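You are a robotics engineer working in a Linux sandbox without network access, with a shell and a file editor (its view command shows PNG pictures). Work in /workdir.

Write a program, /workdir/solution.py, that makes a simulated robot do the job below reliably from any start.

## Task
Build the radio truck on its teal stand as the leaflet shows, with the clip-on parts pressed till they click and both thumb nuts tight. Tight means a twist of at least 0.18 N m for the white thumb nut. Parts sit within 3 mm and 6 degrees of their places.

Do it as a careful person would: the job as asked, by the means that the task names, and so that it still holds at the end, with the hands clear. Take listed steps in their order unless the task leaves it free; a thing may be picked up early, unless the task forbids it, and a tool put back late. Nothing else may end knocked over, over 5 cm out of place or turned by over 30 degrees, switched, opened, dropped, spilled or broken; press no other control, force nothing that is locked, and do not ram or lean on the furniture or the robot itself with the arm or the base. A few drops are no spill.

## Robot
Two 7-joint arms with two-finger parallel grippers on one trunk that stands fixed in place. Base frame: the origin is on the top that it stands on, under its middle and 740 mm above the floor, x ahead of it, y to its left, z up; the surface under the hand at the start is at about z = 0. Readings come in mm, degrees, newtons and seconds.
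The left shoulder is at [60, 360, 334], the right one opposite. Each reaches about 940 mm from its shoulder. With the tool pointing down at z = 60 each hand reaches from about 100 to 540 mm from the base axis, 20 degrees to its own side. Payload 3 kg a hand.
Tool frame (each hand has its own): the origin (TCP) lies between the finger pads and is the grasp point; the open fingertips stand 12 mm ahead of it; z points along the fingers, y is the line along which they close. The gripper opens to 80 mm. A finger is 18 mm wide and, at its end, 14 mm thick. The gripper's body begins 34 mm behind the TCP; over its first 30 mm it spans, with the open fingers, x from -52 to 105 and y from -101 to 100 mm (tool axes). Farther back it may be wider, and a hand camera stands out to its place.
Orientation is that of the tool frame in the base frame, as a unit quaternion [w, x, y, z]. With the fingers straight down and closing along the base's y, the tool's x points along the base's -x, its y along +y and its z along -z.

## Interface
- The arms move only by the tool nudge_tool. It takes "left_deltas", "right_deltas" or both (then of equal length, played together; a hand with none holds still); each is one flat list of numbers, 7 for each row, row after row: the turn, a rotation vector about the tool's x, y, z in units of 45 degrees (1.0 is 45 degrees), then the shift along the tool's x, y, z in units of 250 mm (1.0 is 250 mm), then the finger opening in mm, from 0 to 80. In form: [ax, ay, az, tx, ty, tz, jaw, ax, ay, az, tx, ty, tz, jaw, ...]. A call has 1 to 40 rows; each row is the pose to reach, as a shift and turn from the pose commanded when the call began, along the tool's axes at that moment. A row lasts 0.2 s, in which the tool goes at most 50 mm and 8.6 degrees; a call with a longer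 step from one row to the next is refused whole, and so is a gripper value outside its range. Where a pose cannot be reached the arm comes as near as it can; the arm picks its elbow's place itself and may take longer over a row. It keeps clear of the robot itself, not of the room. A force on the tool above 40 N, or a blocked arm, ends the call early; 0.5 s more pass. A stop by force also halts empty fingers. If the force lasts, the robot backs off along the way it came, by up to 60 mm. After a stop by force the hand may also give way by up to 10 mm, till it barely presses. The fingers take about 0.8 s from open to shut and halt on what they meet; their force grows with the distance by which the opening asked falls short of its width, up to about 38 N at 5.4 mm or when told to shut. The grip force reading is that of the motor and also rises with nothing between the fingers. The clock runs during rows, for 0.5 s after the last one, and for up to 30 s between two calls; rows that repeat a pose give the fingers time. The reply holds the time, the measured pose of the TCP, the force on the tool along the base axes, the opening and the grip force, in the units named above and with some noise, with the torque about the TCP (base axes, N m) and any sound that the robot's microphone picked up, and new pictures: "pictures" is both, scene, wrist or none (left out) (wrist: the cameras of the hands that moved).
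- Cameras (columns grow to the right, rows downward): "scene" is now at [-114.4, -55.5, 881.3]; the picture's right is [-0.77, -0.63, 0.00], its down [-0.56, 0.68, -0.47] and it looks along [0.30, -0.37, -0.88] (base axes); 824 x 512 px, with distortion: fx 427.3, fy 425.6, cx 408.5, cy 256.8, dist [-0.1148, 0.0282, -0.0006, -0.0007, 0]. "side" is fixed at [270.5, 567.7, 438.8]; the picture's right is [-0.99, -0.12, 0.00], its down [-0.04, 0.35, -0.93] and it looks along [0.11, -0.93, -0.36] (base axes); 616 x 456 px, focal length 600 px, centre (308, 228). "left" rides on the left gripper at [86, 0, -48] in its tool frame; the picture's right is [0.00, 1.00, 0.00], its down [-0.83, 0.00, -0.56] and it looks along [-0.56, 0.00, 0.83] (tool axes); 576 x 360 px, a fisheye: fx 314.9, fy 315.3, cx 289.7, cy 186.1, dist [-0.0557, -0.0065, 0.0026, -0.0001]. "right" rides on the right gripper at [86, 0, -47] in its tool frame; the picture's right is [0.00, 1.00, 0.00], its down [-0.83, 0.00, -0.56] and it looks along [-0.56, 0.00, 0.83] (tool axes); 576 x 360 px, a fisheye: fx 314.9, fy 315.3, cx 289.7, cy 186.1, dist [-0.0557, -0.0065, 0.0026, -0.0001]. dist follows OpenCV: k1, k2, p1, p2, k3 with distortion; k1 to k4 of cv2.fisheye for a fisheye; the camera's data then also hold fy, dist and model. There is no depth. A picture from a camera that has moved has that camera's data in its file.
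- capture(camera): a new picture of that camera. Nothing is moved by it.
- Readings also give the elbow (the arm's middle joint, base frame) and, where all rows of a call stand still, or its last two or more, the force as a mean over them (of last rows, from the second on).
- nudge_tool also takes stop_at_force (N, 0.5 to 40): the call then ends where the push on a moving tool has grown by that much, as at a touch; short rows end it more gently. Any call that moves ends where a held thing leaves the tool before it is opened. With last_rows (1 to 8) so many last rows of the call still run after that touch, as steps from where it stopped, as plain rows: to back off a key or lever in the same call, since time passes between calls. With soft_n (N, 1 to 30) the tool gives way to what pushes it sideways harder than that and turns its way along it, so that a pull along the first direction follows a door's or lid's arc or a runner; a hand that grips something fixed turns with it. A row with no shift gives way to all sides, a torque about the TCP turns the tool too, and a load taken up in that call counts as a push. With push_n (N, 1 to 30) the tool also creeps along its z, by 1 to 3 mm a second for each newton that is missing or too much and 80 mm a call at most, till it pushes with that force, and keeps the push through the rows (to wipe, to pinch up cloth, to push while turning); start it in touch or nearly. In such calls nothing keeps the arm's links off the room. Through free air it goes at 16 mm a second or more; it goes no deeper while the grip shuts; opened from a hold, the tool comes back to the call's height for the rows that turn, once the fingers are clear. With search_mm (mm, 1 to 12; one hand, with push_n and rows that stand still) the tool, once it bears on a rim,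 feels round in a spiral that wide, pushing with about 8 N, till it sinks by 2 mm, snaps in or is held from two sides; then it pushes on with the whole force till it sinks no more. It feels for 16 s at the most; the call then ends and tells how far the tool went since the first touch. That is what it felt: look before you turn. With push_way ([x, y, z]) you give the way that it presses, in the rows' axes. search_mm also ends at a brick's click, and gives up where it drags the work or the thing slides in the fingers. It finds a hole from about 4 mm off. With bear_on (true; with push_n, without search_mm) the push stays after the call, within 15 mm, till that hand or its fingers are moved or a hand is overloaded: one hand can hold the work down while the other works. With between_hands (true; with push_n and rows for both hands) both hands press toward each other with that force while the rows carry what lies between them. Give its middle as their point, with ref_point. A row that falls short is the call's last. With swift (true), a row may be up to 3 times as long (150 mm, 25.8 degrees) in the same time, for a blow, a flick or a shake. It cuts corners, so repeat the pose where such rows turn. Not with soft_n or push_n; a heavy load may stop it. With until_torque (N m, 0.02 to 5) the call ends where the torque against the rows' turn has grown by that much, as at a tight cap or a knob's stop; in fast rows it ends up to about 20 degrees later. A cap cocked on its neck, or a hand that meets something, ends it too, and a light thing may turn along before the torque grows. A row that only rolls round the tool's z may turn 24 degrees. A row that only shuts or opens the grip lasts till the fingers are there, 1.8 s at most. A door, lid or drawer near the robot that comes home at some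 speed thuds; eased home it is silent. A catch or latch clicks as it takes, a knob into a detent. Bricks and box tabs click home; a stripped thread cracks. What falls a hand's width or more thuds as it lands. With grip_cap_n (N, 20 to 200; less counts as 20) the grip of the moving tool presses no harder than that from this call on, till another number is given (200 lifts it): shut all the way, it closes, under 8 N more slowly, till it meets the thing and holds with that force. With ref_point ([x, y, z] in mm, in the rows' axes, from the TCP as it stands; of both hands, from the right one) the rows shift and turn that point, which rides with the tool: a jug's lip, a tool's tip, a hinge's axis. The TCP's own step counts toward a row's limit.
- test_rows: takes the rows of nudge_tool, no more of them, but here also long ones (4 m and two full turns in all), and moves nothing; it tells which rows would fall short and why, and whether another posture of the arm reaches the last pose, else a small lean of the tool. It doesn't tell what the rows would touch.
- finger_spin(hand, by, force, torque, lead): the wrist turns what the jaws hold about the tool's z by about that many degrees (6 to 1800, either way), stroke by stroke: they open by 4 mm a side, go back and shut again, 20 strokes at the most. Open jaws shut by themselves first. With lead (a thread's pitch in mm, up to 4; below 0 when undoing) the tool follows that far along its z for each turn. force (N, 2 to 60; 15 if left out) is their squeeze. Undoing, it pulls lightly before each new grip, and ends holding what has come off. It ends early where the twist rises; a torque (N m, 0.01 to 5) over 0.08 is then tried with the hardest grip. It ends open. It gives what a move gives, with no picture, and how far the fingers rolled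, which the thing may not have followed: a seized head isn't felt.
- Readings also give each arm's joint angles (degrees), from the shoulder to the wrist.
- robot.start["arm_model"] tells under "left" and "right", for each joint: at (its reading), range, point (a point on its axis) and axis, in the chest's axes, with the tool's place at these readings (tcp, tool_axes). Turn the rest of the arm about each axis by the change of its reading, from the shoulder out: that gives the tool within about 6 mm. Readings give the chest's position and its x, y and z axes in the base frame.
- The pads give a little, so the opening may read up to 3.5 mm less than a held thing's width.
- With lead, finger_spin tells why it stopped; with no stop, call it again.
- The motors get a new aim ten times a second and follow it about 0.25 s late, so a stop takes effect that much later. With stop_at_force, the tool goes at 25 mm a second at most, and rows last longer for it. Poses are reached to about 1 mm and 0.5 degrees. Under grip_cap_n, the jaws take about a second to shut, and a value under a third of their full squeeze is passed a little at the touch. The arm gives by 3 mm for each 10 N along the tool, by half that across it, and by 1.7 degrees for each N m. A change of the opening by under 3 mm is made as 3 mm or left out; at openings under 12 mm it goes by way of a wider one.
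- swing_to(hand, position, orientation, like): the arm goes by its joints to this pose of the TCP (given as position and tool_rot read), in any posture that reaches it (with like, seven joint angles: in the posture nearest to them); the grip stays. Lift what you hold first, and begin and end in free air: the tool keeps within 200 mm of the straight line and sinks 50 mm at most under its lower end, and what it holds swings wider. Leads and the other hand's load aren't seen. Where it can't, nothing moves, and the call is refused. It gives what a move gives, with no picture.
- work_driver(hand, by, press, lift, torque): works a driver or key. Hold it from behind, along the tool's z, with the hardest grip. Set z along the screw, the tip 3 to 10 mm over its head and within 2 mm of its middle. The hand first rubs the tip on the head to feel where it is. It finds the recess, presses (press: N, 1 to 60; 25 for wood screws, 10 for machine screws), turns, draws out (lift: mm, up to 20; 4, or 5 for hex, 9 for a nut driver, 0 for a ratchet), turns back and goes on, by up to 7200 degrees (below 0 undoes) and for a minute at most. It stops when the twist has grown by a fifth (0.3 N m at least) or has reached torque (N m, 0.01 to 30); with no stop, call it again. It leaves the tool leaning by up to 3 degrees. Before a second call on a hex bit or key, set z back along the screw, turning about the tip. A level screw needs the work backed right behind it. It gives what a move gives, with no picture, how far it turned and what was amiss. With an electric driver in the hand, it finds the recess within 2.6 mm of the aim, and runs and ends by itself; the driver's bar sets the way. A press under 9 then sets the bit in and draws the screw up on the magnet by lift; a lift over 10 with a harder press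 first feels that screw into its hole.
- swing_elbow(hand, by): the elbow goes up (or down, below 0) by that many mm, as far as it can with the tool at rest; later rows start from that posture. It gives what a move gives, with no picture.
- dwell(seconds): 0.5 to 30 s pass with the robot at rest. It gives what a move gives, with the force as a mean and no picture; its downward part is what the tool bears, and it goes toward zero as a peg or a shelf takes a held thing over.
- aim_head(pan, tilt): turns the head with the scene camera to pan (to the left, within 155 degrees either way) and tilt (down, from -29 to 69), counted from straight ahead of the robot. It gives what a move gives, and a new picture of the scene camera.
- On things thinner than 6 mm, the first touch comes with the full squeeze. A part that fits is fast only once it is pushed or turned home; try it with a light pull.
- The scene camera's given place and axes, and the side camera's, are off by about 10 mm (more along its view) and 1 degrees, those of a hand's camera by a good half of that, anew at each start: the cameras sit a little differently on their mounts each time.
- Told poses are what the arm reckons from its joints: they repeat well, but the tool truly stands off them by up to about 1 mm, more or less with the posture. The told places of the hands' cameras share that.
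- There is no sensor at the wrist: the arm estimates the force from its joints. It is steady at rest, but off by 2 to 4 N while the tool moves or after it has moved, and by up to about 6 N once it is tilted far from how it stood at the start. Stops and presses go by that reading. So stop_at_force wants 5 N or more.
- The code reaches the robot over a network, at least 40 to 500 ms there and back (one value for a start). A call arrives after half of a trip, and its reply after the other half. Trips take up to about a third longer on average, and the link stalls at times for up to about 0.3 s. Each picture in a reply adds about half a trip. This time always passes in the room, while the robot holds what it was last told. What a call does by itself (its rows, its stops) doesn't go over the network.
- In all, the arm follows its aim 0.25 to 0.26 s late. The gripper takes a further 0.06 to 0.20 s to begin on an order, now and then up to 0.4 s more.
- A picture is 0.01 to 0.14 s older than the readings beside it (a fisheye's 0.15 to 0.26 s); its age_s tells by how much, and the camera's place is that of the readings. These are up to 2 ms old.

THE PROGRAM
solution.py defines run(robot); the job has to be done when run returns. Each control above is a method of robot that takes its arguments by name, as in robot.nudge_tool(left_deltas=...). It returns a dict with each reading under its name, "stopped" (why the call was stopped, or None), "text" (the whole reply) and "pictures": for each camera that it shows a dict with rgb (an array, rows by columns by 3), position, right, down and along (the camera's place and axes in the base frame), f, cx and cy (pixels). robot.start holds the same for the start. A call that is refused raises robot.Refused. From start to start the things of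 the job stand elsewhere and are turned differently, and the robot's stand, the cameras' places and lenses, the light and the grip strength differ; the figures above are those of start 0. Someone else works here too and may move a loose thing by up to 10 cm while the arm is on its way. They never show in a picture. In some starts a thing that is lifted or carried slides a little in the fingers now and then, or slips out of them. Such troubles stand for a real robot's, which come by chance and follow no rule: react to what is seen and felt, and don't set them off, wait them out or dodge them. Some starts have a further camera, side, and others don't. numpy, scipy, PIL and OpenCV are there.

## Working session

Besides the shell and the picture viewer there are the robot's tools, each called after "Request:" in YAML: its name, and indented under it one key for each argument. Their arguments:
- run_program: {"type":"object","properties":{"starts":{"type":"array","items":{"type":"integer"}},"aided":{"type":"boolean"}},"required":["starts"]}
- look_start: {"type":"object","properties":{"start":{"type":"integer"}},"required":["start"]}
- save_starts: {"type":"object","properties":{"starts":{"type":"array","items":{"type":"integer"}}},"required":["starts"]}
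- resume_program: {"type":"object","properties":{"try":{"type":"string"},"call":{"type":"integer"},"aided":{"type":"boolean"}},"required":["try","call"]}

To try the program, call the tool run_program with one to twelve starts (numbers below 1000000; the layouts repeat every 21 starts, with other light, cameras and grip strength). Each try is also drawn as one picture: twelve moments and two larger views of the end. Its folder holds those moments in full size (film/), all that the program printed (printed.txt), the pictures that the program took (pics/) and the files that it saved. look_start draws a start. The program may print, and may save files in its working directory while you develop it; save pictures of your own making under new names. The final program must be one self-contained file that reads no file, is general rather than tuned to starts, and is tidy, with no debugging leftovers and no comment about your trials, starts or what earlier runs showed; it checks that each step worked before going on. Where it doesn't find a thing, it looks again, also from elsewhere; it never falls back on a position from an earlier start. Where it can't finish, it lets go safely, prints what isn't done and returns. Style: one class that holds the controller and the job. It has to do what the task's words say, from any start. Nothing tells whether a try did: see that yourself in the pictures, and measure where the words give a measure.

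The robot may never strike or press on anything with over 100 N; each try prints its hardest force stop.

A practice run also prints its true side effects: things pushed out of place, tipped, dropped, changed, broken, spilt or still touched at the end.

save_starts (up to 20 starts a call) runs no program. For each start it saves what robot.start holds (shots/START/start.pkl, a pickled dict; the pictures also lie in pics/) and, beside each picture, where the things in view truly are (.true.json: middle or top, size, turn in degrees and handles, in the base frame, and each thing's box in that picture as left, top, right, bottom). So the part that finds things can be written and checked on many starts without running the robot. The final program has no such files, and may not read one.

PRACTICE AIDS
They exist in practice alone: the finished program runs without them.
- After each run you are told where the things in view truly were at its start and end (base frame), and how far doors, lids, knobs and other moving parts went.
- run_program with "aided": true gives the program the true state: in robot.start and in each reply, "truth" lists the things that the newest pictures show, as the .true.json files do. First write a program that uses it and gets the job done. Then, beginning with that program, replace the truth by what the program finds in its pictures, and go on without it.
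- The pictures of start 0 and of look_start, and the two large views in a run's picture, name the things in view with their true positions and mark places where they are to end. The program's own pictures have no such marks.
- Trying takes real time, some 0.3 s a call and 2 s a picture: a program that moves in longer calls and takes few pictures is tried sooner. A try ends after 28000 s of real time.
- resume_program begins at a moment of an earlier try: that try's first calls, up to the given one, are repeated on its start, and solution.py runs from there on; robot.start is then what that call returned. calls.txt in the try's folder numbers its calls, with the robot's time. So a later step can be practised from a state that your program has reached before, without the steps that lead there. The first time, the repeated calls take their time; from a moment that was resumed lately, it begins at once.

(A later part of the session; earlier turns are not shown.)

```bash
cd /workdir; cat src/45_grip.py src/50_robot.py
```

```text
# ---------------------------------------------------------------- ways to hold a part, and room for the hand

# Where the pads may pinch a part: the point between them, the heading of their line, its length and a cost.
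PINCHES = {
    "chassis": [((x, 0, 7), 0, 51.8, 0.1 + abs(x) / 120) for x in (0, -20, 20, -36, 36, -48, 48)],
    "motor": [((3, 3.4, 13), 0, 32.4, 0.2), ((0, 1, 13), 90, 16.8, 0)],
    "battery": [((x, 0, 11), 0, 26.2, abs(x) / 40) for x in (0, -10, 10)] + [((0, 0, 11), 90, 45.2, 0.2)],
    "receiver": [((0, 0, 10), 0, 31.6, 0), ((0, 0, 10), 90, 21.6, 0.1)],
    "geared axle": [((0, s * 43.05, 19), 0, 22.5, 0) for s in BOTH],
    "plain axle": [((0, 43.05, 19), 0, 22.5, 0)],
    "bumper": [((-4, 0, 7), 0, 57.6, 0.3), ((-10, 0, 7), 0, 57.6, 0.2), ((4, 0, 7), 0, 52, 0)]
              + [((-4.2, y, 7), 90, 24.3, 0.4) for y in (-17, 0, 17)],
    "bull bar": [((10, 0, 7), 0, 57.2, 0.2), ((-4, 0, 5), 0, 51.8, 0), ((12.8, 0, 22), 0, 39.2, 0.8)]
                + [((4.4, y, 5), 90, 24.8, 0.5) for y in (-17, 0, 17)],
    "body": [((x, 0, 10), 0, 55.4, abs(x - 10) / 120) for x in (10, -10, 30, -30)] + [((55, 0, 24), 0, 55.4, 0.4)],
    "spare wheel": [((0, 0, 10), 0, 53.6, 0)],
    "nut": [((0, 0, 8), 0, 25.8, 0)],
    "roll bar": [((0, 0, z), 0, 50.6, cost) for z, cost in ((30, 0), (38, 0.1), (46, 0.3))] + [((0, 0, 5), 0, 53.6, 0.5)],
    "seat": [((0, 0, 8), 0, 33.8, 0), ((-8, 0, 18), 0, 33.4, 0.6), ((0, 0, 7), 90, 25.8, 0.8)],
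    "exhaust": [((0, 0, z), 0, 14, cost) for z, cost in ((17, 0), (23, 0.1), (10, 0.2))],
    "aerial": [((0, 0, 86), 0, 5.8, 0.2), ((0, 0, 11), 0, 13.8, 0)],
    "cab": [((x, 0, z), 0, 53.6, cost) for x in (0, -8) for z, cost in ((28, 0), (36, 0.1))] + [((0, 0, 17), 90, 69.4, 0.8)],
    "beacon": [((0, 0, 8), 0, 14.6, 0)],
}
# The gap on each side of the part, the margin round the fingers, and what so little room costs.
TAKING = ((8, 5, 0), (6, 3, 0.15), (4, 2, 0.5), (3, 1, 1.2))
LEAVING = ((4, 3, 0), (2.5, 2, 0.2), (2, 0, 1.0))


def thinned(solids, spacing):
    shape = make_shape(solids, spacing)
    return np.vstack([shape.edges, thinned_points(shape.skin, spacing)])


FINGER = thinned(hand_solids(0)[2:4], 4.5)
PALM = thinned(hand_solids(0)[4:6] + hand_solids(0)[7:], 12)


def make_holds(shape, pinches):
    """The tool frames, in the part's frame, at which the hand can hold it, with their widths, costs and bearings."""
    holds, rolls = [], np.allclose(shape.symmetries[1 % len(shape.symmetries)], turn("y", 15))
    for point, heading, width, cost in pinches:
        hand = make_hull(hand_solids(width + 2))
        hand.planes[hand.first[4]:, 3] -= 2
        for flip, lean in np.ndindex(2, 1 if rolls else 45):
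            angle = (lean * 8 + 180) % 360 - 180
            for side, depth in [(side, depth) for side in (0, -4.5, 4.5) for depth in (4, 7, 9.5)]:
                frame = shift(*point) @ turn("z", heading + 180 * flip) @ DOWN @ turn("y", angle) @ shift(side, 0, -depth)
                holds.append((frame, width, cost + abs(side) / 25 + (depth - 4) ** 2 / 70, heading * 90 + flip * 45 + lean, hand))
    frames, widths, costs, bearings, hands = zip(*holds)
    return Record(frames=np.array(frames), widths=np.array(widths), costs=np.array(costs), bearings=np.array(bearings),
                  hands=hands, shape=shape)


def hold_fits(holds, index):
    """Whether the shut hand touches the part with its pads alone."""
    return depths(holds.hands[index], apply(inv(holds.frames[index]), holds.shape.skin)).min() > 0


def make_relief(things, fixtures, spots, slant=np.zeros(2)):
    """The height of the fixtures and of the (shape, frame) things over each mm of the table round the spots.

    Heights are taken along lines that lean by the slant (mm aside for each mm up)."""
    reach = 190 + 200 * abs(slant)
    low = spots.min(0) - reach
    size = ((spots.max(0) + reach - low) // 4 + 1).astype(int)
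    origins = np.c_[low + 2 + 4 * np.mgrid[:size[0], :size[1]].reshape(2, -1).T + 400 * slant, np.full(size.prod(), 400)]
    heights = []
    for batch in np.array_split(origins, len(origins) // 5000 + 1):
        enter, leave = cast(fixtures, batch, -np.r_[slant, 1][None])
        heights.append(np.where((enter < leave) & (leave > 0), np.maximum(400 - enter, 0), 0).max(1))
    heights = np.kron(np.concatenate(heights).reshape(size), np.ones((4, 4))).astype(np.float32)
    for shape, frame in things:
        points = apply(frame, np.vstack([shape.skin, shape.edges]))
        cells = (points[:, :2] - points[:, 2:] * slant - low).astype(int)
        inside = ((cells >= 0) & (cells < heights.shape)).all(1)
        np.maximum.at(heights, tuple(cells[inside].T), points[inside, 2])
    return Record(low=low, slant=slant, widened={0: cv2.morphologyEx(heights, cv2.MORPH_CLOSE, np.ones((3, 3)))})


def headroom(relief, frames, points, margin):
    """For each frame, how high its lowest points stay over all that lies within the margin of them."""
    if margin not in relief.widened:
        kernel = cv2.getStructuringElement(cv2.MORPH_ELLIPSE, (2 * margin + 1,) * 2)
        relief.widened[margin] = cv2.dilate(relief.widened[0], kernel)
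    points = points @ frames[:, :3, :3].transpose(0, 2, 1) + frames[:, None, :3, 3]
    cells = (points[..., :2] - points[..., 2:] * relief.slant - relief.low).astype(int)
    return (points[..., 2] - relief.widened[margin][cells[..., 0], cells[..., 1]]).min(1)


def tilt_costs(frames):
    """What it costs that the tool leans; inf where it leans too far or its fingers would not close level."""
    tilts = np.degrees(np.arccos(np.clip(-frames[..., 2, 2], -1, 1)))
    return np.where((tilts < 75) & (abs(frames[..., 2, 1]) < 0.45) & (frames[..., 2, 3] > 12), (tilts / 50) ** 2, np.inf)


def room_costs(relief, frames, widths, levels):
    """For a hand let down from above to each frame: what its room costs (inf if it has none), and the gap to open by."""
    size, widths = frames.shape[:-2], np.broadcast_to(widths, frames.shape[:-2]).ravel()
    frames = frames.reshape(-1, 4, 4)
    costs, gaps = np.full(len(frames), np.inf), np.zeros(len(frames))
    chosen = np.flatnonzero(np.isfinite(tilt_costs(frames)))
    for gap, margin, cost in levels:
        gaps[chosen] = np.minimum(gap, 39.8 - widths[chosen] / 2)
        finger = FINGER + (widths[chosen] / 2 + gaps[chosen])[:, None, None] * [0, 1, 0]
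        room = headroom(relief, frames[chosen], np.hstack([finger, finger * [1, -1, 1]]), margin)
        costs[chosen[room > 0.9]] = cost + np.maximum(0, 2.5 - room[room > 0.9]) / 6
        chosen = chosen[room <= 0.9]
    chosen = np.flatnonzero(np.isfinite(costs))
    room = headroom(relief, frames[chosen], PALM, 8)
    costs[chosen] += np.where(room > 3, np.maximum(0, 12 - room) / 18, np.inf)
    return (costs + tilt_costs(frames)).reshape(size), gaps.reshape(size)


# ---------------------------------------------------------------- the controller and the job

PARK = np.array([0.0, -15, 0, 60, 0, 90, 0])
FLOOR = 90
EFFORT = np.array([1, 1, 0.8, 0.7, 0.4, 0.4, 0.25])


class TruckBuilder:
    def __init__(self, robot):
        self.robot, self.state, self.sounds = robot, dict(robot.start), []
        self.dice = np.random.default_rng(0)
        self.kit = make_kit()
        self.mounts, self.plinths = make_hull(mount_solids()), make_hull(plinth_solids())
        self.holds = {kind: make_holds(self.kit[kind], pinches) for kind, pinches in PINCHES.items()}
        self.parts, self.stand = [], None
        self.set_room(-500, [(480, -1500, 1500)], 2000)
        self.arms = [self.make_arm(name) for name in ("left", "right")]

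    def make_arm(self, name):
        chain = make_chain(self.robot.start, name)
        arm = Record(name=name, chain=chain, balls=arm_balls(chain), jaw=80.0, correction=np.eye(4), load=None)
        arm.aim = self.tool(arm)
        arm.camera = inv(arm.aim) @ make_view(self.robot.start["pictures"][name], np.eye(4)).told
        return arm

    # ------------------------------------------------------------ single calls

    def call(self, control, **arguments):
        reply = getattr(self.robot, control)(**arguments)
        self.state.update(reply)
        self.sounds += [line for line in reply["text"].splitlines() if line.startswith("heard")]
        return reply

    def tool(self, arm):
        frame = shift(*self.state[arm.name + "_position"])
        frame[:3, :3] = Rotation.from_quat(np.roll(self.state[arm.name + "_tool_rot"], -1)).as_matrix()
        return frame

    def joints(self, arm):
        return np.array(self.state[arm.name + "_joint angles"], float)

    def other(self, arm):
        return self.arms[arm is self.arms[0]]

    def play(self, ways, pictures="none", **options):
        """Plays a list of tool frames for each (arm, frames) pair, all in one call."""
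        for arm, frames in ways:
            steps = [untwist(inv(arm.aim) @ frame) for frame in frames]
            options[arm.name + "_deltas"] = [float(v) for step in steps for v in (*step[3:] / 45, *step[:3] / 250, arm.jaw)]
        reply = self.call("nudge_tool", pictures=pictures, **options)
        for arm, frames in ways:
            arm.aim = self.tool(arm) if reply["stopped"] else frames[-1]
        return reply

    def glide(self, arm, goal, pace=40, rest=0, **options):
        """Moves the tool straight to the goal through free air, by at most pace a row. Tells whether it got there."""
        for _ in range(4):
            distance, angle = apart(arm.aim, goal)
            count = int(max(distance / pace, angle / 7.5)) + 1
            frames = list(between(arm.aim, goal, np.arange(1, count + 1) / count)) + [goal] * rest
            if self.play([(arm, frames[:40])], **options)["stopped"] or count <= 40:
                break
        return self.arrived(arm, goal)

    def arrived(self, arm, goal):
        distance, angle = apart(self.tool(arm), goal)
        if distance < 3 and angle < 2:
            return True
        arm.aim = self.tool(arm)
        return False

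    def set_jaw(self, arm, opening):
        arm.jaw = float(np.clip(opening, 0, 80))
        self.play([(arm, [arm.aim] * 2)])
        return self.state[arm.name + "_gripper_width"]

    def look(self, arm):
        picture = self.play([(arm, [arm.aim] * 2)], pictures="wrist")["pictures"][arm.name]
        view = make_view(picture, arm.correction)
        view.tool = self.tool(arm)
        view.blockers = [(self.mounts, np.eye(4))]
        for each in self.arms:
            solids = hand_solids(self.state[each.name + "_gripper_width"])
            hand = make_hull(solids[:5] if each is arm else solids)
            hand.planes[:, 3] -= 1.5
            view.blockers.append((hand, self.tool(each)))
        return view

    # ------------------------------------------------------------ travel

    def things(self, *without):
        """The (shape, frame) pairs of the stand and of the parts that lie about or are fitted."""
        return [(part.shape, part.frame) for part in self.parts + [self.stand]
                if part and part.state in ("loose", "fitted") and not any(part is each for each in without)]

    def gauge(self, arm, load=None, low=False, neighbour=None):
        """A function that gives, for postures, the arm's room to the surroundings and to the robot itself.

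        load is a (shape, frame in the tool) pair. With low, the hand may come near the table and the parts."""
        balls, other = arm.balls, self.other(arm)
        if load:
            centres, radii = cover(apply(arm.chain.tool @ load[1], load[0].skin))
            balls = Record(link=np.r_[balls.link, np.full(len(radii), 7)], centre=np.vstack([balls.centre, centres]),
                           radius=np.r_[balls.radius, radii])
        fixed = ball_centres(other.chain, other.balls, self.joints(other) if neighbour is None else neighbour)[0]
        outer, inner, far, carried = balls.link >= 2, balls.link <= 2, balls.link >= 5, balls.link == 7
        high = outer & ((balls.link < 6) | (balls.radius > 45)) if low else outer
        tree = cKDTree(np.vstack([apply(frame, shape.skin[::5]) for shape, frame in self.things()] + [[0, 0, -1000]]))

        def measure(joints):
            centres = ball_centres(arm.chain, balls, joints)
            flat, size = centres.reshape(-1, 3), centres.shape[:2]
            room = np.minimum(depths(self.easel, flat).min(1), flat[:, 1] - self.wall).reshape(size) - balls.radius
            parts = tree.query(centres[:, high], distance_upper_bound=90)[0]
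            ground = np.minimum(parts - 8, centres[:, high, 2] - (20 if low else FLOOR)) - balls.radius[high]
            body = np.minimum.reduce([(cdist(flat, fixed) - other.balls.radius).min(1).reshape(size),
                                      depths(self.mounts, flat).min(1).reshape(size) + np.where(high, 0, 22),
                                      depths(self.plinths, flat).min(1).reshape(size) + np.where(carried, 0, np.inf)])
            own = norm(centres[:, far, None] - centres[:, None, inner], axis=3) - balls.radius[inner]
            return (np.minimum(room[:, high].min(1), ground.min(1)),
                    np.minimum((body - balls.radius)[:, outer].min(1), (own.min(2) - balls.radius[far]).min(1)))

        return measure

    def route(self, arm, goal, measure):
        """Postures that lead from the present one to the goal along clear straight lines, or None."""
        start, limits = self.joints(arm), arm.chain.limits
        ends = np.array([start, goal])
        slack, wanted = np.minimum(*measure(ends)) - 3, 18 if arm.load else 10

        def clear(one, other):
            shares = np.linspace(0, 1, int(abs((other - one) * EFFORT).max() / 2) + 3)[:, None]
            line = one + shares * (other - one)
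            away = abs((line[:, None] - ends) * EFFORT).max(2)
            return (np.minimum(*measure(line)) > np.minimum((slack + 0.6 * away).min(1), wanted)).all()

        if clear(start, goal):
            return [goal]
        shares = self.dice.dirichlet([0.5, 0.5, 0.25], 240)
        spread = self.dice.normal(size=(240, 7)) * self.dice.uniform(2, 22, (240, 1)) / np.sqrt(EFFORT)
        nodes = np.clip(shares @ [start, goal, PARK] + spread, limits[:, 0] + 8, limits[:, 1] - 8)
        nodes = np.vstack([ends, nodes[np.minimum(*measure(nodes)) > wanted + 10]])
        costs, checked = cdist(nodes * EFFORT, nodes * EFFORT) + 8, set()
        costs[0, 1] = 0
        for _ in range(400):
            before = dijkstra(costs, indices=0, return_predecessors=True)[1]
            if before[1] < 0:
                break
            path = [1]
            while path[0]:
                path.insert(0, before[path[0]])
            for leg in zip(path, path[1:]):
                if leg not in checked and not clear(*nodes[list(leg)]):
                    costs[leg] = 0
                    break
                checked.add(leg)
            else:
                return list(nodes[path[1:]])
        return None

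    def hop(self, arm, posture, roomy):
        """Goes to a near posture: by the joints where there is room, else by rows along the same way."""
        start, goal = self.joints(arm), tool_of(arm.chain, posture)[0]
        if roomy:
            try:
                self.call("swing_to", hand=arm.name, position=goal[:3, 3].tolist(), like=posture.tolist(),
                          orientation=np.roll(Rotation.from_matrix(goal[:3, :3]).as_quat(), 1).tolist())
                arm.aim = goal
                return self.arrived(arm, goal)
            except self.robot.Refused:
                pass
        frames = tool_of(arm.chain, start + np.linspace(0, 1, 80)[:, None] * (posture - start))
        frames[0] = arm.aim
        sizes = np.cumsum([max(np.divide(apart(*pair), (30, 6))) for pair in zip(frames, frames[1:])])
        chosen = list(frames[1:][np.diff(sizes.astype(int), prepend=0) > 0]) + [goal]
        for first in range(0, len(chosen), 20):
            if self.play([(arm, chosen[first:first + 20])])["stopped"]:
                break
        return self.arrived(arm, goal)

    def travel(self, arm, posture):
        """Takes the arm, with what it holds, to the posture clear of everything. Tells whether it got there."""
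        measure = self.gauge(arm, arm.load and (arm.load.shape, inv(arm.load.grip)))
        for _ in range(3):
            way = self.route(arm, posture, measure)
            if way is None:
                return False
            stops = []
            for one, other in zip([self.joints(arm)] + way, way):
                count = int(abs((other - one) * EFFORT).max() / 48) + 1
                stops += [one + (other - one) * (index + 1) / count for index in range(count)]
            for stop in stops:
                line = np.linspace(self.joints(arm), stop, 8)
                if not self.hop(arm, stop, measure(line)[1].min() > 35) or abs(self.joints(arm) - stop).max() > 25:
                    break
            else:
                return True
        return apart(self.tool(arm), tool_of(arm.chain, posture)[0])[0] < 3

    def park(self, arm):
        return abs(self.joints(arm) - PARK).max() < 5 or self.travel(arm, PARK)

    def postures(self, arm, goals, measure, styles=STYLES):
        """For each goal and style a posture, and what it costs (inf if it does not reach the goal freely)."""
        goals = np.reshape(goals, (-1, 4, 4))
        seeds = seed_postures(arm.chain, goals, styles)
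        joints, miss = solve(arm.chain, np.repeat(goals, len(styles), 0), seeds, seeds, margin=5)
        room, robot = measure(joints)
        edge = np.minimum(joints - arm.chain.limits[:, 0], arm.chain.limits[:, 1] - joints).min(1)
        costs = (abs(joints[:, 2]) / 100 + (joints[:, 4] / 220) ** 2 + np.maximum(0, 1 - edge / 15) + np.maximum(0, 1 - room / 30)
                 + 1.5 * np.maximum(0, 1 - robot / 60))
        costs = np.where((miss < 0.5) & (room > 8) & (robot > 12), costs, np.inf)
        return joints.reshape(len(goals), -1, 7), costs.reshape(len(goals), -1)

    def best_postures(self, arm, goals, styles):
        joints, costs = self.postures(arm, goals, self.gauge(arm), styles)
        return joints[np.arange(len(joints)), costs.argmin(1)], costs.min(1)

    # ------------------------------------------------------------ looking round

    def viewpoint(self, arm, target, distance, yaw, tilt):
        """The tool frame at which the hand's camera looks at the target."""
        frame = turn("z", yaw) @ DOWN @ turn("y", tilt)
        return shift(*(target - apply(frame @ arm.camera, [0, 0, distance]))) @ frame

    def find_stand(self):
        """Places the stand roughly by the head's camera, and the wall and the leaflet by the stand."""
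        picture = self.state["pictures"]["scene"]
        for pan in (0, -40, 40, -20, None):
            blob = teal_blob(picture["rgb"])
            if len(blob) > 400:
                way, eye = head_ray(picture, blob.mean(0)), np.array(picture["position"])
                place = eye + way * (15 - eye[2]) / way[2]
                self.set_stand(shift(*place[:2]) @ turn("z", -90))
                return True
            if pan is not None:
                for arm in self.arms:
                    self.park(arm)
                picture = self.call("aim_head", pan=pan, tilt=60)["pictures"]["scene"]
        return False

    def set_stand(self, frame):
        self.stand = Record(kind="stand", shape=self.kit["stand"], frame=frame, state="fitted")
        self.set_room(min(frame[1, 3] - 490, -505), [(frame[0, 3] + 170, -1500, 1500)], frame[1, 3] + 365)

    def set_room(self, wall, feet, border):
        """Sets the y of the wall, the feet of the leaflets and the y from which on the table belongs to other work."""
        self.wall, self.border, self.easel = wall, border, make_hull(easel_solids(feet))
        self.fixtures = make_hull(mount_solids() + easel_solids(feet) + [box(-900, 1500, wall - 900, wall, 0, 390, ""),
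                                                                         box(150, 1500, border, border + 900, 0, 30, "")])

    def calibrate(self, arm):
        """Finds how the hand's camera sits, and where the stand is, from pictures of the stand taken from all round."""
        self.park(self.other(arm))
        views, shape = [], self.stand.shape
        for distance in (235, 275, 315):
            target = self.stand.frame[:3, 3] + [0, 0, 15]
            goals = np.array([self.viewpoint(arm, target, distance, yaw, tilt) @ shift(y=self.dice.choice(BOTH) * distance / 4)
                              for yaw in range(0, 360, 30) for tilt in (-5, 12, 30)])
            joints, costs = self.best_postures(arm, goals, STYLES[:3])
            chosen = []
            while len(chosen) < 6 and np.isfinite(costs).any():
                novelty = [min([apart(goal, goals[i])[1] for i in chosen] + [120]) for goal in goals]
                chosen.append(np.argmin(costs - np.array(novelty) / 25))
                costs[chosen[-1]] = np.inf
            for index in sorted(chosen, key=lambda i: joints[i, 6]):
                if self.travel(arm, joints[index]):
                    views += [view for view in [self.look(arm)] if len(teal_blob(view.rgb)) > 1500]
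            if len(views) >= 4:
                correction, frame = rough_mount(views, shape)
                correction, frame = fit_mount(views, shape, frame, correction)
                frame = max((frame, frame @ turn("z", 180)), key=lambda each: support(views, shape, each)[0])
                arm.correction, frame = fit_mount(views, shape, frame, correction, (2, 2, 1.5))
                if support(views, shape, frame)[0] > 0.35:
                    arm.stand = frame
                    self.set_stand(frame)
                    return views
        return []

    def survey(self, arm, cells, wanted, distance):
        """Takes the pictures that best give each cell of the table its wanted number of views, and counts them off."""
        low, high = cells.min(0), cells.max(0)
        targets = [np.r_[self.dice.uniform(low[:2], high[:2]), 0] for _ in range(70)]
        goals = np.array([self.viewpoint(arm, target, distance, yaw + self.dice.uniform(-30, 30), self.dice.uniform(8, 36))
                          for target in targets for yaw in (0, 90, 180, 270)])
        self.park(self.other(arm))
        joints, costs = self.best_postures(arm, goals, STYLES[:1])
        goals, joints = goals[costs < 1.2], joints[costs < 1.2]
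        view, shares = make_view(self.robot.start["pictures"][arm.name], np.eye(4)), []
        for goal in goals:
            view.frame = goal @ arm.camera
            eye, pixels = view.frame[:3, 3], project(view, cells)
            shown = in_picture(view, pixels, 25) & (pixels[:, 1] < 290) & ~hidden(self.mounts, np.eye(4), cells, eye)
            shares.append(shown * np.clip(4.2 - 3 * norm(cells - eye, axis=1) / distance, 0, 1))
        shares, chosen, views = np.reshape(shares, (len(goals), len(cells))), [], []
        while len(goals) and len(chosen) < 14:
            gains = np.minimum(shares, np.maximum(wanted, 0)).sum(1)
            if gains.max() < max(1, 0.012 * len(cells)):
                break
            chosen.append(gains.argmax())
            wanted -= shares[chosen[-1]]
            shares[norm((goals @ arm.camera - goals[chosen[-1]] @ arm.camera)[:, :3, 3], axis=1) < 0.22 * distance] = 0
        while chosen:
            index = min(chosen, key=lambda i: norm((joints[i] - self.joints(arm)) * EFFORT))
            chosen.remove(index)
            if self.travel(arm, joints[index]):
                views.append(self.look(arm))
        return views

    def table_cells(self, low, high):
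        cells = np.mgrid[low[0]:high[0]:30, low[1]:high[1]:30, 5:6].reshape(3, -1).T.astype(float)
        free = (depths(self.mounts, cells).min(1) > 8) & (depths(self.easel, cells).min(1) > -90)
        return cells[free & (cells[:, 0] > -20) & (cells[:, 1] > self.wall - 70)]

    def look_round(self):
        """Calibrates both hands' cameras and takes pictures of the whole work area."""
        views = []
        for arm in self.arms:
            views += self.calibrate(arm)
            x, y = self.stand.frame[:2, 3]
            if arm is self.arms[0]:
                cells = self.table_cells((-10, y - 560), (x + 300, y + 430))
                wanted = np.full(len(cells), 2.6)
                near = norm(cells[:, :2] - arm.chain.points[0, :2], axis=1) < 820
                share = wanted * near
                views += self.survey(arm, cells, share, 340)
                wanted = share + wanted * ~near
            else:
                views += self.survey(arm, cells, wanted, 340)
        return views
```

```bash
cd /workdir; cat src/55_find.py src/60_plan.py src/70_handle.py src/80_job.py
```

```text
    # ------------------------------------------------------------ keeping track of the parts

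    def open_table(self, chart, border):
        points = np.dstack([chart.grid, np.full(chart.seen.shape, 5)])
        free = depths(self.easel, points.reshape(-1, 3)).min(1).reshape(chart.seen.shape) > 0
        return free & (points[..., 1] > self.wall - 10) & (points[..., 1] < border)

    def assign(self, chart, views, parts, border, tumbled):
        """Gives the lost parts the places at which the chart shows them."""
        kinds, allowed = [part.kind for part in parts], self.open_table(chart, border)
        for kind, frame, _ in find_parts(chart, views, self.kit, kinds, self.things(), allowed, tumbled):
            part = next(part for part in parts if part.kind == kind and part.state == "lost")
            part.frame, part.state = frame, "loose"
            part.views = best_views(views, apply(frame, part.shape.middle), 5)

    def take_stock(self):
        """Finds the wall, the leaflets and the parts."""
        views = self.look_round()
        x, y = self.stand.frame[:2, 3]
        chart = make_map(views, (-30, y - 620), (x + 340, y + 470))
        self.set_room(find_wall(chart, y - 450) or self.wall, find_easels(chart, x + 150) or [(x + 170, -1500, 1500)], self.border)
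        for step, (kind, carrier, place) in enumerate(STEPS):
            carrier = next(part for part in self.parts + [self.stand] if part.kind == carrier)
            self.parts.append(Record(kind=kind, shape=self.kit[kind], carrier=carrier, seat=shift(*place), step=step, state="lost"))
        self.assign(chart, views, self.parts, self.border - 15, False)

    def check_place(self, part, view):
        """Refits a loose part to a new picture. Tells whether it still lies about where it was thought to."""
        others = self.things(part)
        frame = pin_down([view], part.shape, part.frame, others, 6)
        merit = merit_of([view], part.shape, frame, others)
        views = part.views + [view]
        if merit_of(part.views, part.shape, frame, others) > merit_of(part.views, part.shape, part.frame, others) - 0.25:
            frame = pin_down(views, part.shape, frame, others, 1.5)
        else:
            views = [view]
        self.note("place", part.kind, merit, untwist(inv(part.frame) @ frame), len(views))
        if merit < 0.4:
            return False
        part.frame, part.views = frame, views
        return True

    def check_grip(self, arm, view):
        """Refits the held part to a new picture, and tells how well the picture bears that out."""
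        part, axes = arm.load, view.tool[:3, :3]
        members = [(part.shape, inv(part.grip))]
        frame = fit([view], members, view.tool, (1.5, 0.5, 1, 0.7, 3, 0.7), axes, self.things(), (4, 3, 2, 2, 1.5))
        self.note("grip", untwist(inv(view.tool) @ frame), support([view], part.shape, frame @ members[0][1], self.things()))
        part.grip = part.grip @ inv(frame) @ view.tool
        return support([view], part.shape, view.tool @ inv(part.grip), self.things())[0]

    def check_carrier(self, carrier, views):
        """Refits the stand or a fitted part, with all that is clipped to it, to the pictures."""
        group = [carrier] + [part for part in self.parts if part.state == "fitted" and part.carrier is carrier
                             and part.kind in STUDDED]
        members = [(part.shape, inv(carrier.frame) @ part.frame) for part in group]
        frame = fit(views, members, carrier.frame, (1.5, 1.5, 0.7, 0.3, 0.3, 0.7), others=self.things(*group))
        self.note("carrier", untwist(inv(carrier.frame) @ frame), support(views, carrier.shape, frame, self.things(carrier)))
        change = frame @ inv(carrier.frame)
        for part in self.parts + [self.stand]:
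            if part.state == "fitted":
                part.frame = change @ part.frame

    # ------------------------------------------------------------ planning a move

    def approach(self, arm, frames, costs, load=None, neighbour=PARK, slant=np.zeros(2)):
        """The best way down to one of the tool frames: its index, cost, lowest posture and hovering posture; or None."""
        low, high = self.gauge(arm, None, True, neighbour), self.gauge(arm, load, False, neighbour)
        distances = norm((frames[:, :3, 3] - 207 * frames[:, :3, 2])[:, :2] - arm.chain.points[0, :2], axis=1)
        chosen = np.flatnonzero(np.isfinite(costs) & (distances < 850))
        chosen = chosen[np.argsort(costs[chosen] + strain(distances[chosen]))[:24]]
        if len(chosen) == 0:
            return None
        joints, extra = self.postures(arm, frames[chosen], low)
        extra += costs[chosen, None]
        for goal, style in np.argwhere(np.isfinite(extra))[np.argsort(extra[np.isfinite(extra)])[:8]]:
            way = [shift(*rise * slant, rise) @ frames[chosen[goal]] for rise in range(15, 250, 15)]
            line, miss = follow(arm.chain, joints[goal, style], way)
            fine, (room, robot) = np.cumprod((miss < 0.5) & (np.minimum(*low(line)) > 6)), high(line)
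            hovers = np.flatnonzero(fine * (room > 12) * (robot > 5) * (np.arange(len(line)) > 2))
            if len(hovers):
                hover = line[hovers[(np.minimum(robot, 25) - np.arange(len(line)))[hovers].argmax()]]
                return Record(index=chosen[goal], cost=extra[goal, style], posture=joints[goal, style], hover=hover)
        return None

    def plan(self, part, starts, targets, things, lean=180):
        """The cheapest way for an arm to take the part from one of the starts to one of the targets, or None.

        starts and targets are each frames and their costs; at the target the tool leans by at most lean."""
        holds, best = self.holds[part.kind], None
        picks, places = starts[0][:, None] @ holds.frames, targets[0][:, None] @ holds.frames
        extra = np.reshape(targets[1], (-1, 1)) + np.where(-places[..., 2, 2] < np.cos(np.radians(lean)), np.inf, 0)
        bounds = holds.costs + tilt_costs(picks).min(0) + (tilt_costs(places) + extra).min(0)
        middles = [(frames @ np.r_[part.shape.middle, 1])[:, :2] for frames in (starts[0], targets[0])]
        spans = [np.vstack([each - part.shape.radius, each + part.shape.radius]) for each in middles]
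        there = make_relief(things, self.fixtures, spans[1])
        cornered = depths(self.mounts, np.c_[middles[0], np.full(len(starts[0]), 90)]).min(1).max() < 70
        for slant in np.array([(0, 0), (0, 0.8), (0, -0.8), (0.8, 0)])[:4 if cornered else 1]:
            around = make_relief(things, self.fixtures, spans[0], slant)
            for bearing in dict.fromkeys(holds.bearings[np.argsort(bounds)[:np.isfinite(bounds).sum()]]):
                group = np.flatnonzero((holds.bearings == bearing) & np.isfinite(bounds))
                if best and bounds[group].min() + np.min(starts[1]) > best.cost - 0.4:
                    break
                taking, gaps = room_costs(around, picks[:, group], holds.widths[group], TAKING)
                taking += np.reshape(starts[1], (-1, 1))
                possible = np.isfinite(taking.min(0))
                group, taking, gaps = group[possible], taking[:, possible], gaps[:, possible]
                leaving, slacks = room_costs(there, places[:, group], holds.widths[group], LEAVING)
                leaving += extra[:, group]
                costs = holds.costs[group] + taking.min(0) + leaving.min(0)
                chosen = next((i for i in np.argsort(costs) if np.isfinite(costs[i]) and hold_fits(holds, group[i])), None)
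                for arm in self.arms if chosen is not None and not (best and costs[chosen] > best.cost - 0.2) else ():
                    index = group[chosen]
                    load = part.shape, inv(holds.frames[index])
                    pick = self.approach(arm, picks[:, index], taking[:, chosen], load, slant=slant)
                    place = pick and self.approach(arm, places[:, index], leaving[:, chosen], load)
                    if place and not (best and holds.costs[index] + pick.cost + place.cost > best.cost):
                        best = Record(arm=arm, cost=holds.costs[index] + pick.cost + place.cost, pick=pick, place=place,
                                      start=starts[0][pick.index], target=targets[0][place.index], slant=slant,
                                      hold=holds.frames[index], width=holds.widths[index],
                                      gap=gaps[pick.index, chosen], slack=slacks[place.index, chosen])
            if best:
                break
        return best

    def seat_frame(self, part):
        carrier = part.carrier
        return (carrier.frame if carrier.state == "fitted" else self.seat_frame(carrier)) @ part.seat

    def things_then(self, part):
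        """What else will stand about when the part's turn comes."""
        waiting = [each for each in self.parts[:part.step] if each.state != "fitted"]
        return self.things(part, *waiting) + [(each.shape, self.seat_frame(each)) for each in waiting]

    def plan_fitting(self, part, starts=None):
        """The plan that takes the part straight to its seat when its turn comes, from where it lies or from one of the starts."""
        symmetries = part.shape.symmetries
        return self.plan(part, starts or (part.frame @ symmetries, 0), (self.seat_frame(part) @ symmetries, 0),
                         self.things_then(part), 2 if part.kind == "nut" else 26)

    def free_spots(self, part, pose, shunned=None):
        """Frames at which the part could rest in this pose on the best free spots of the table, and their costs."""
        x, y = self.stand.frame[:2, 3]
        things = self.things(part) + [(each.shape, self.seat_frame(each)) for each in self.parts if each.state != "fitted"]
        spots = np.mgrid[130:x + 170:15, max(self.wall + 80, y - 480):self.border - 30:15].reshape(2, -1).T
        relief = make_relief(things + [(make_shape(plinth_solids(), 6), np.eye(4))], self.fixtures, spots)
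        low, tall = (cv2.distanceTransform((relief.widened[0] < height).astype(np.uint8), cv2.DIST_L2, 3) for height in (2, 44))
        turns = spins("z", 12) @ pose
        points = thinned_points(part.shape.skin, 8) @ turns[:, :3, :3].transpose(0, 2, 1) + turns[:, None, :3, 3]
        cells = (spots[:, None, None] + points[..., :2] - relief.low).astype(int)
        room, high = low[cells[..., 0], cells[..., 1]].min(2), points[..., 2].max() > 44
        costs = np.where(room > 9, 2 * np.maximum(0, 1 - room / (70 if high else 35)) ** 2, np.inf)
        costs += (np.maximum(0, 1 - tall[tuple((spots - relief.low).astype(int).T)] / 125)
                  + norm(spots - part.frame[:2, 3], axis=1) / 1500)[:, None]
        if shunned:
            costs[norm(spots - apply(shunned.frame, shunned.shape.middle)[:2], axis=1) < (140 if high else 80)] = np.inf
        left, right = (strain(norm(spots - arm.chain.points[0, :2], axis=1)) for arm in self.arms)
        free, chosen = costs.min(1), []
        for strains in [left + right, left, left + right, right] * 3:
            if np.isfinite(free.min()):
                chosen.append((free + 2 * strains).argmin())
                free[norm(spots - spots[chosen[-1]], axis=1) < 60] = np.inf
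        pairs = [(spot, yaw) for spot in chosen for yaw in range(12) if costs[spot, yaw] < costs[spot].min() + 1]
        return (np.reshape([shift(*spots[spot]) @ turns[yaw] for spot, yaw in pairs], (-1, 4, 4)),
                np.array([costs[pair] for pair in pairs]))

    def plan_setting(self, part, starts, frames, costs, things):
        """The plan that sets the part down at one of the frames; one that is being turned over may be let go leaning."""
        turned = (starts[0][0] @ part.shape.symmetries)[:, 2, :3] @ frames[0, 2, :3] < 0.8
        leans = [0, -12, 12, -28, 28][:1 if not turned.all() else 5 if part.shape.centre[2] < 10 else 3]
        targets = np.concatenate([frames @ turn("y", lean) for lean in leans])
        targets[:, 2, 3] = -(targets[:, 2, :3] @ part.shape.corners.T).min(1)
        plan = self.plan(part, starts, (targets, np.add.outer(np.abs(leans) / 15, costs).ravel()), things)
        if plan:
            plan.rest = frames[plan.place.index % len(frames)]
        return plan

    def plan_next(self, part, frames, costs):
        """The plan that would follow if the part rested at the best of the frames: to its seat, or else to stand it up."""
        upright = part.shape.templates[0].pose
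        if (frames[0] @ part.shape.symmetries)[:, 2, 2].max() > 0.9:
            return self.plan_fitting(part, (frames, costs))
        stands, extra = self.free_spots(part, upright)
        return len(stands) and self.plan_setting(part, (frames, costs), stands[::2], extra[::2], self.things_then(part))

    def plan_shift(self, part, shunned=None):
        """A plan that puts the part on a free spot, upright if it can, from where its way is easier; or None.

        Its "after" is the cost of the move that would follow."""
        here, things, found = (part.frame @ part.shape.symmetries, 0), self.things(part), []
        poses = [template.pose for template in part.shape.templates]
        now = max(range(len(poses)), key=lambda index: (here[0][:, 2, :3] @ poses[index][2, :3]).max())
        quarters = [index for index, pose in enumerate(poses) if abs(pose[2, 2]) < 0.3 and poses[now][2, 2] < -0.5]
        for index in dict.fromkeys([0] + quarters + [now]):
            frames, costs = self.free_spots(part, poses[index], shunned)
            for attempt in range(5):
                if len(frames) == 0:
                    break
                after = self.plan_next(part, frames, costs) if index == now and attempt < 4 else None
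                chosen = [after.pick.index] if after else np.arange(len(frames))
                plan = self.plan_setting(part, here, frames[chosen], costs[chosen], things)
                if plan:
                    after = after or self.plan_next(part, plan.rest[None], 0)
                    plan.after = after.cost - costs[chosen][0] * (len(chosen) == 1) + 2 * (index > 0) if after else 20
                    if after:
                        return plan
                    found.append(plan)
                elif not after:
                    break
                tried = (plan.rest if plan else frames[chosen[0]])[:2, 3]
                rest = norm(frames[:, :2, 3] - tried, axis=1) > 40
                frames, costs = frames[rest], costs[rest]
        return min(found, key=lambda plan: plan.cost, default=None)

    def blocker(self, part):
        """A loose part that leaves the hand too little room at this one, or None."""
        here = part.frame @ part.shape.symmetries, 0
        tree, gaps = cKDTree(apply(part.frame, part.shape.skin)[:, :2]), []
        others = [each for each in self.parts if each.state == "loose" and each is not part]
        for each in others:
            points = apply(each.frame, each.shape.skin)
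            gaps.append((tree.query(points[:, :2])[0] / np.where(points[:, 2] > 42, 130, 45)).min())
        near = [others[index] for index in np.argsort(gaps) if gaps[index] < 1]
        if not self.plan(part, here, (here[0], 0), self.things(part, *near)):
            return None
        return next((each for each in near if self.plan(part, here, (here[0], 0), self.things(part, each))), near[0] if near else None)

    def truck_distance(self, part):
        """How far the part lies from the outline of the finished truck."""
        points = abs(apply(inv(self.stand.frame) @ part.frame, part.shape.skin)[:, :2]) - [128, 54]
        return norm(np.maximum(points, 0), axis=1).min()

    # ------------------------------------------------------------ taking and leaving parts

    def rise(self, arm, height):
        return self.glide(arm, shift(z=max(0, height - arm.aim[2, 3])) @ arm.aim)

    def holding(self, arm):
        return arm.load is not None and abs(self.state[arm.name + "_gripper_width"] - arm.load.width + 1) < 3

    def take(self, part, plan):
        """Looks at the part again, grips it as planned and lifts it. Tells whether it hangs in the hand."""
        arm = plan.arm
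        self.park(self.other(arm))
        if not self.travel(arm, plan.pick.hover):
            return False
        top, planned = arm.aim[2, 3], part.frame @ plan.spin @ plan.hold
        arm.jaw = plan.width + 2 * plan.gap
        for height in (40, 0):
            view = self.look(arm)
            if not self.check_place(part, view):
                part.state = "lost"
            goal = part.frame @ plan.spin @ plan.hold
            gentle = {} if height else {"stop_at_force": 12}
            if (part.state == "lost" or max(np.divide(apart(planned, goal), (4, 10))) > 1
                    or not self.glide(arm, shift(z=height) @ goal, rest=2, **gentle)):
                self.rise(arm, top)
                return False
        part.grip, part.width = plan.hold, plan.width
        part.state, arm.load = "held", part
        self.set_jaw(arm, 0)
        self.note("shut", self.state[arm.name + "_gripper_width"], plan.width, untwist(inv(goal) @ self.tool(arm)))
        if not self.holding(arm):
            part.state, arm.load = "loose", None
            self.set_jaw(arm, plan.width + 2 * plan.gap)
        self.glide(arm, shift(z=12) @ arm.aim, pace=6)
        self.rise(arm, top)
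        return self.holding(arm)

    def let_go(self, arm, slack, top, state):
        part, arm.load = arm.load, None
        part.frame, part.state, part.views = self.tool(arm) @ inv(part.grip), state, []
        self.set_jaw(arm, part.width + 2 * slack)
        self.glide(arm, shift(z=15) @ arm.aim, pace=8)
        self.rise(arm, top)

    def put_down(self, arm, plan):
        """Sets the held part down on the table as planned."""
        part = arm.load
        if not self.travel(arm, plan.place.hover) or not self.holding(arm):
            return False
        top = arm.aim[2, 3]
        self.check_grip(arm, self.look(arm))
        goal = plan.target @ part.grip
        self.glide(arm, shift(z=14) @ goal)
        self.glide(arm, shift(z=-0.5) @ goal, rest=2, stop_at_force=9)
        self.let_go(arm, plan.slack, top, "loose")
        part.frame = plan.rest
        return True

    def move(self, part, plan):
        if self.take(part, plan):
            self.put_down(plan.arm, plan)

    # ------------------------------------------------------------ the job

    def shift_aside(self, part, better_than=np.inf, shunned=None):
        """Moves the part to a better spot, or else one that blocks it. Tells whether anything was tried."""
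        plan = self.plan_shift(part, shunned)
        if plan is None:
            other = better_than == np.inf and not shunned and self.blocker(part)
            return bool(other) and self.shift_aside(other, shunned=part)
        if plan.after > better_than:
            return False
        self.move(part, plan)
        return True

    def ready(self, part):
        """Shifts parts till this one can go straight to its seat, and gives the plan for that, or None."""
        for _ in range(6):
            if part.state == "lost" and not self.seek(part):
                return None
            plan = self.plan_fitting(part)
            if (plan and plan.cost < 2.6) or not self.shift_aside(part, plan.cost - 0.8 if plan else np.inf):
                return plan
        return None

    def clear_site(self):
        """Moves away the parts that the truck would cover or hem in."""
        for part in sorted(self.parts[1:], key=lambda each: each.state == "loose" and -apply(each.frame, each.shape.corners)[:, 2].max()):
            for _ in range(4):
                if part.state != "loose" or self.truck_distance(part) > 110:
                    break
                plan = self.plan_fitting(part) if self.truck_distance(part) > (70 if part.kind == "aerial" else 12) else None
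                if plan and plan.cost < 3:
                    break
                before = part.frame
                if not self.shift_aside(part, plan.cost - 0.8 if plan else np.inf) or apart(before, part.frame)[0] > 30:
                    break
```

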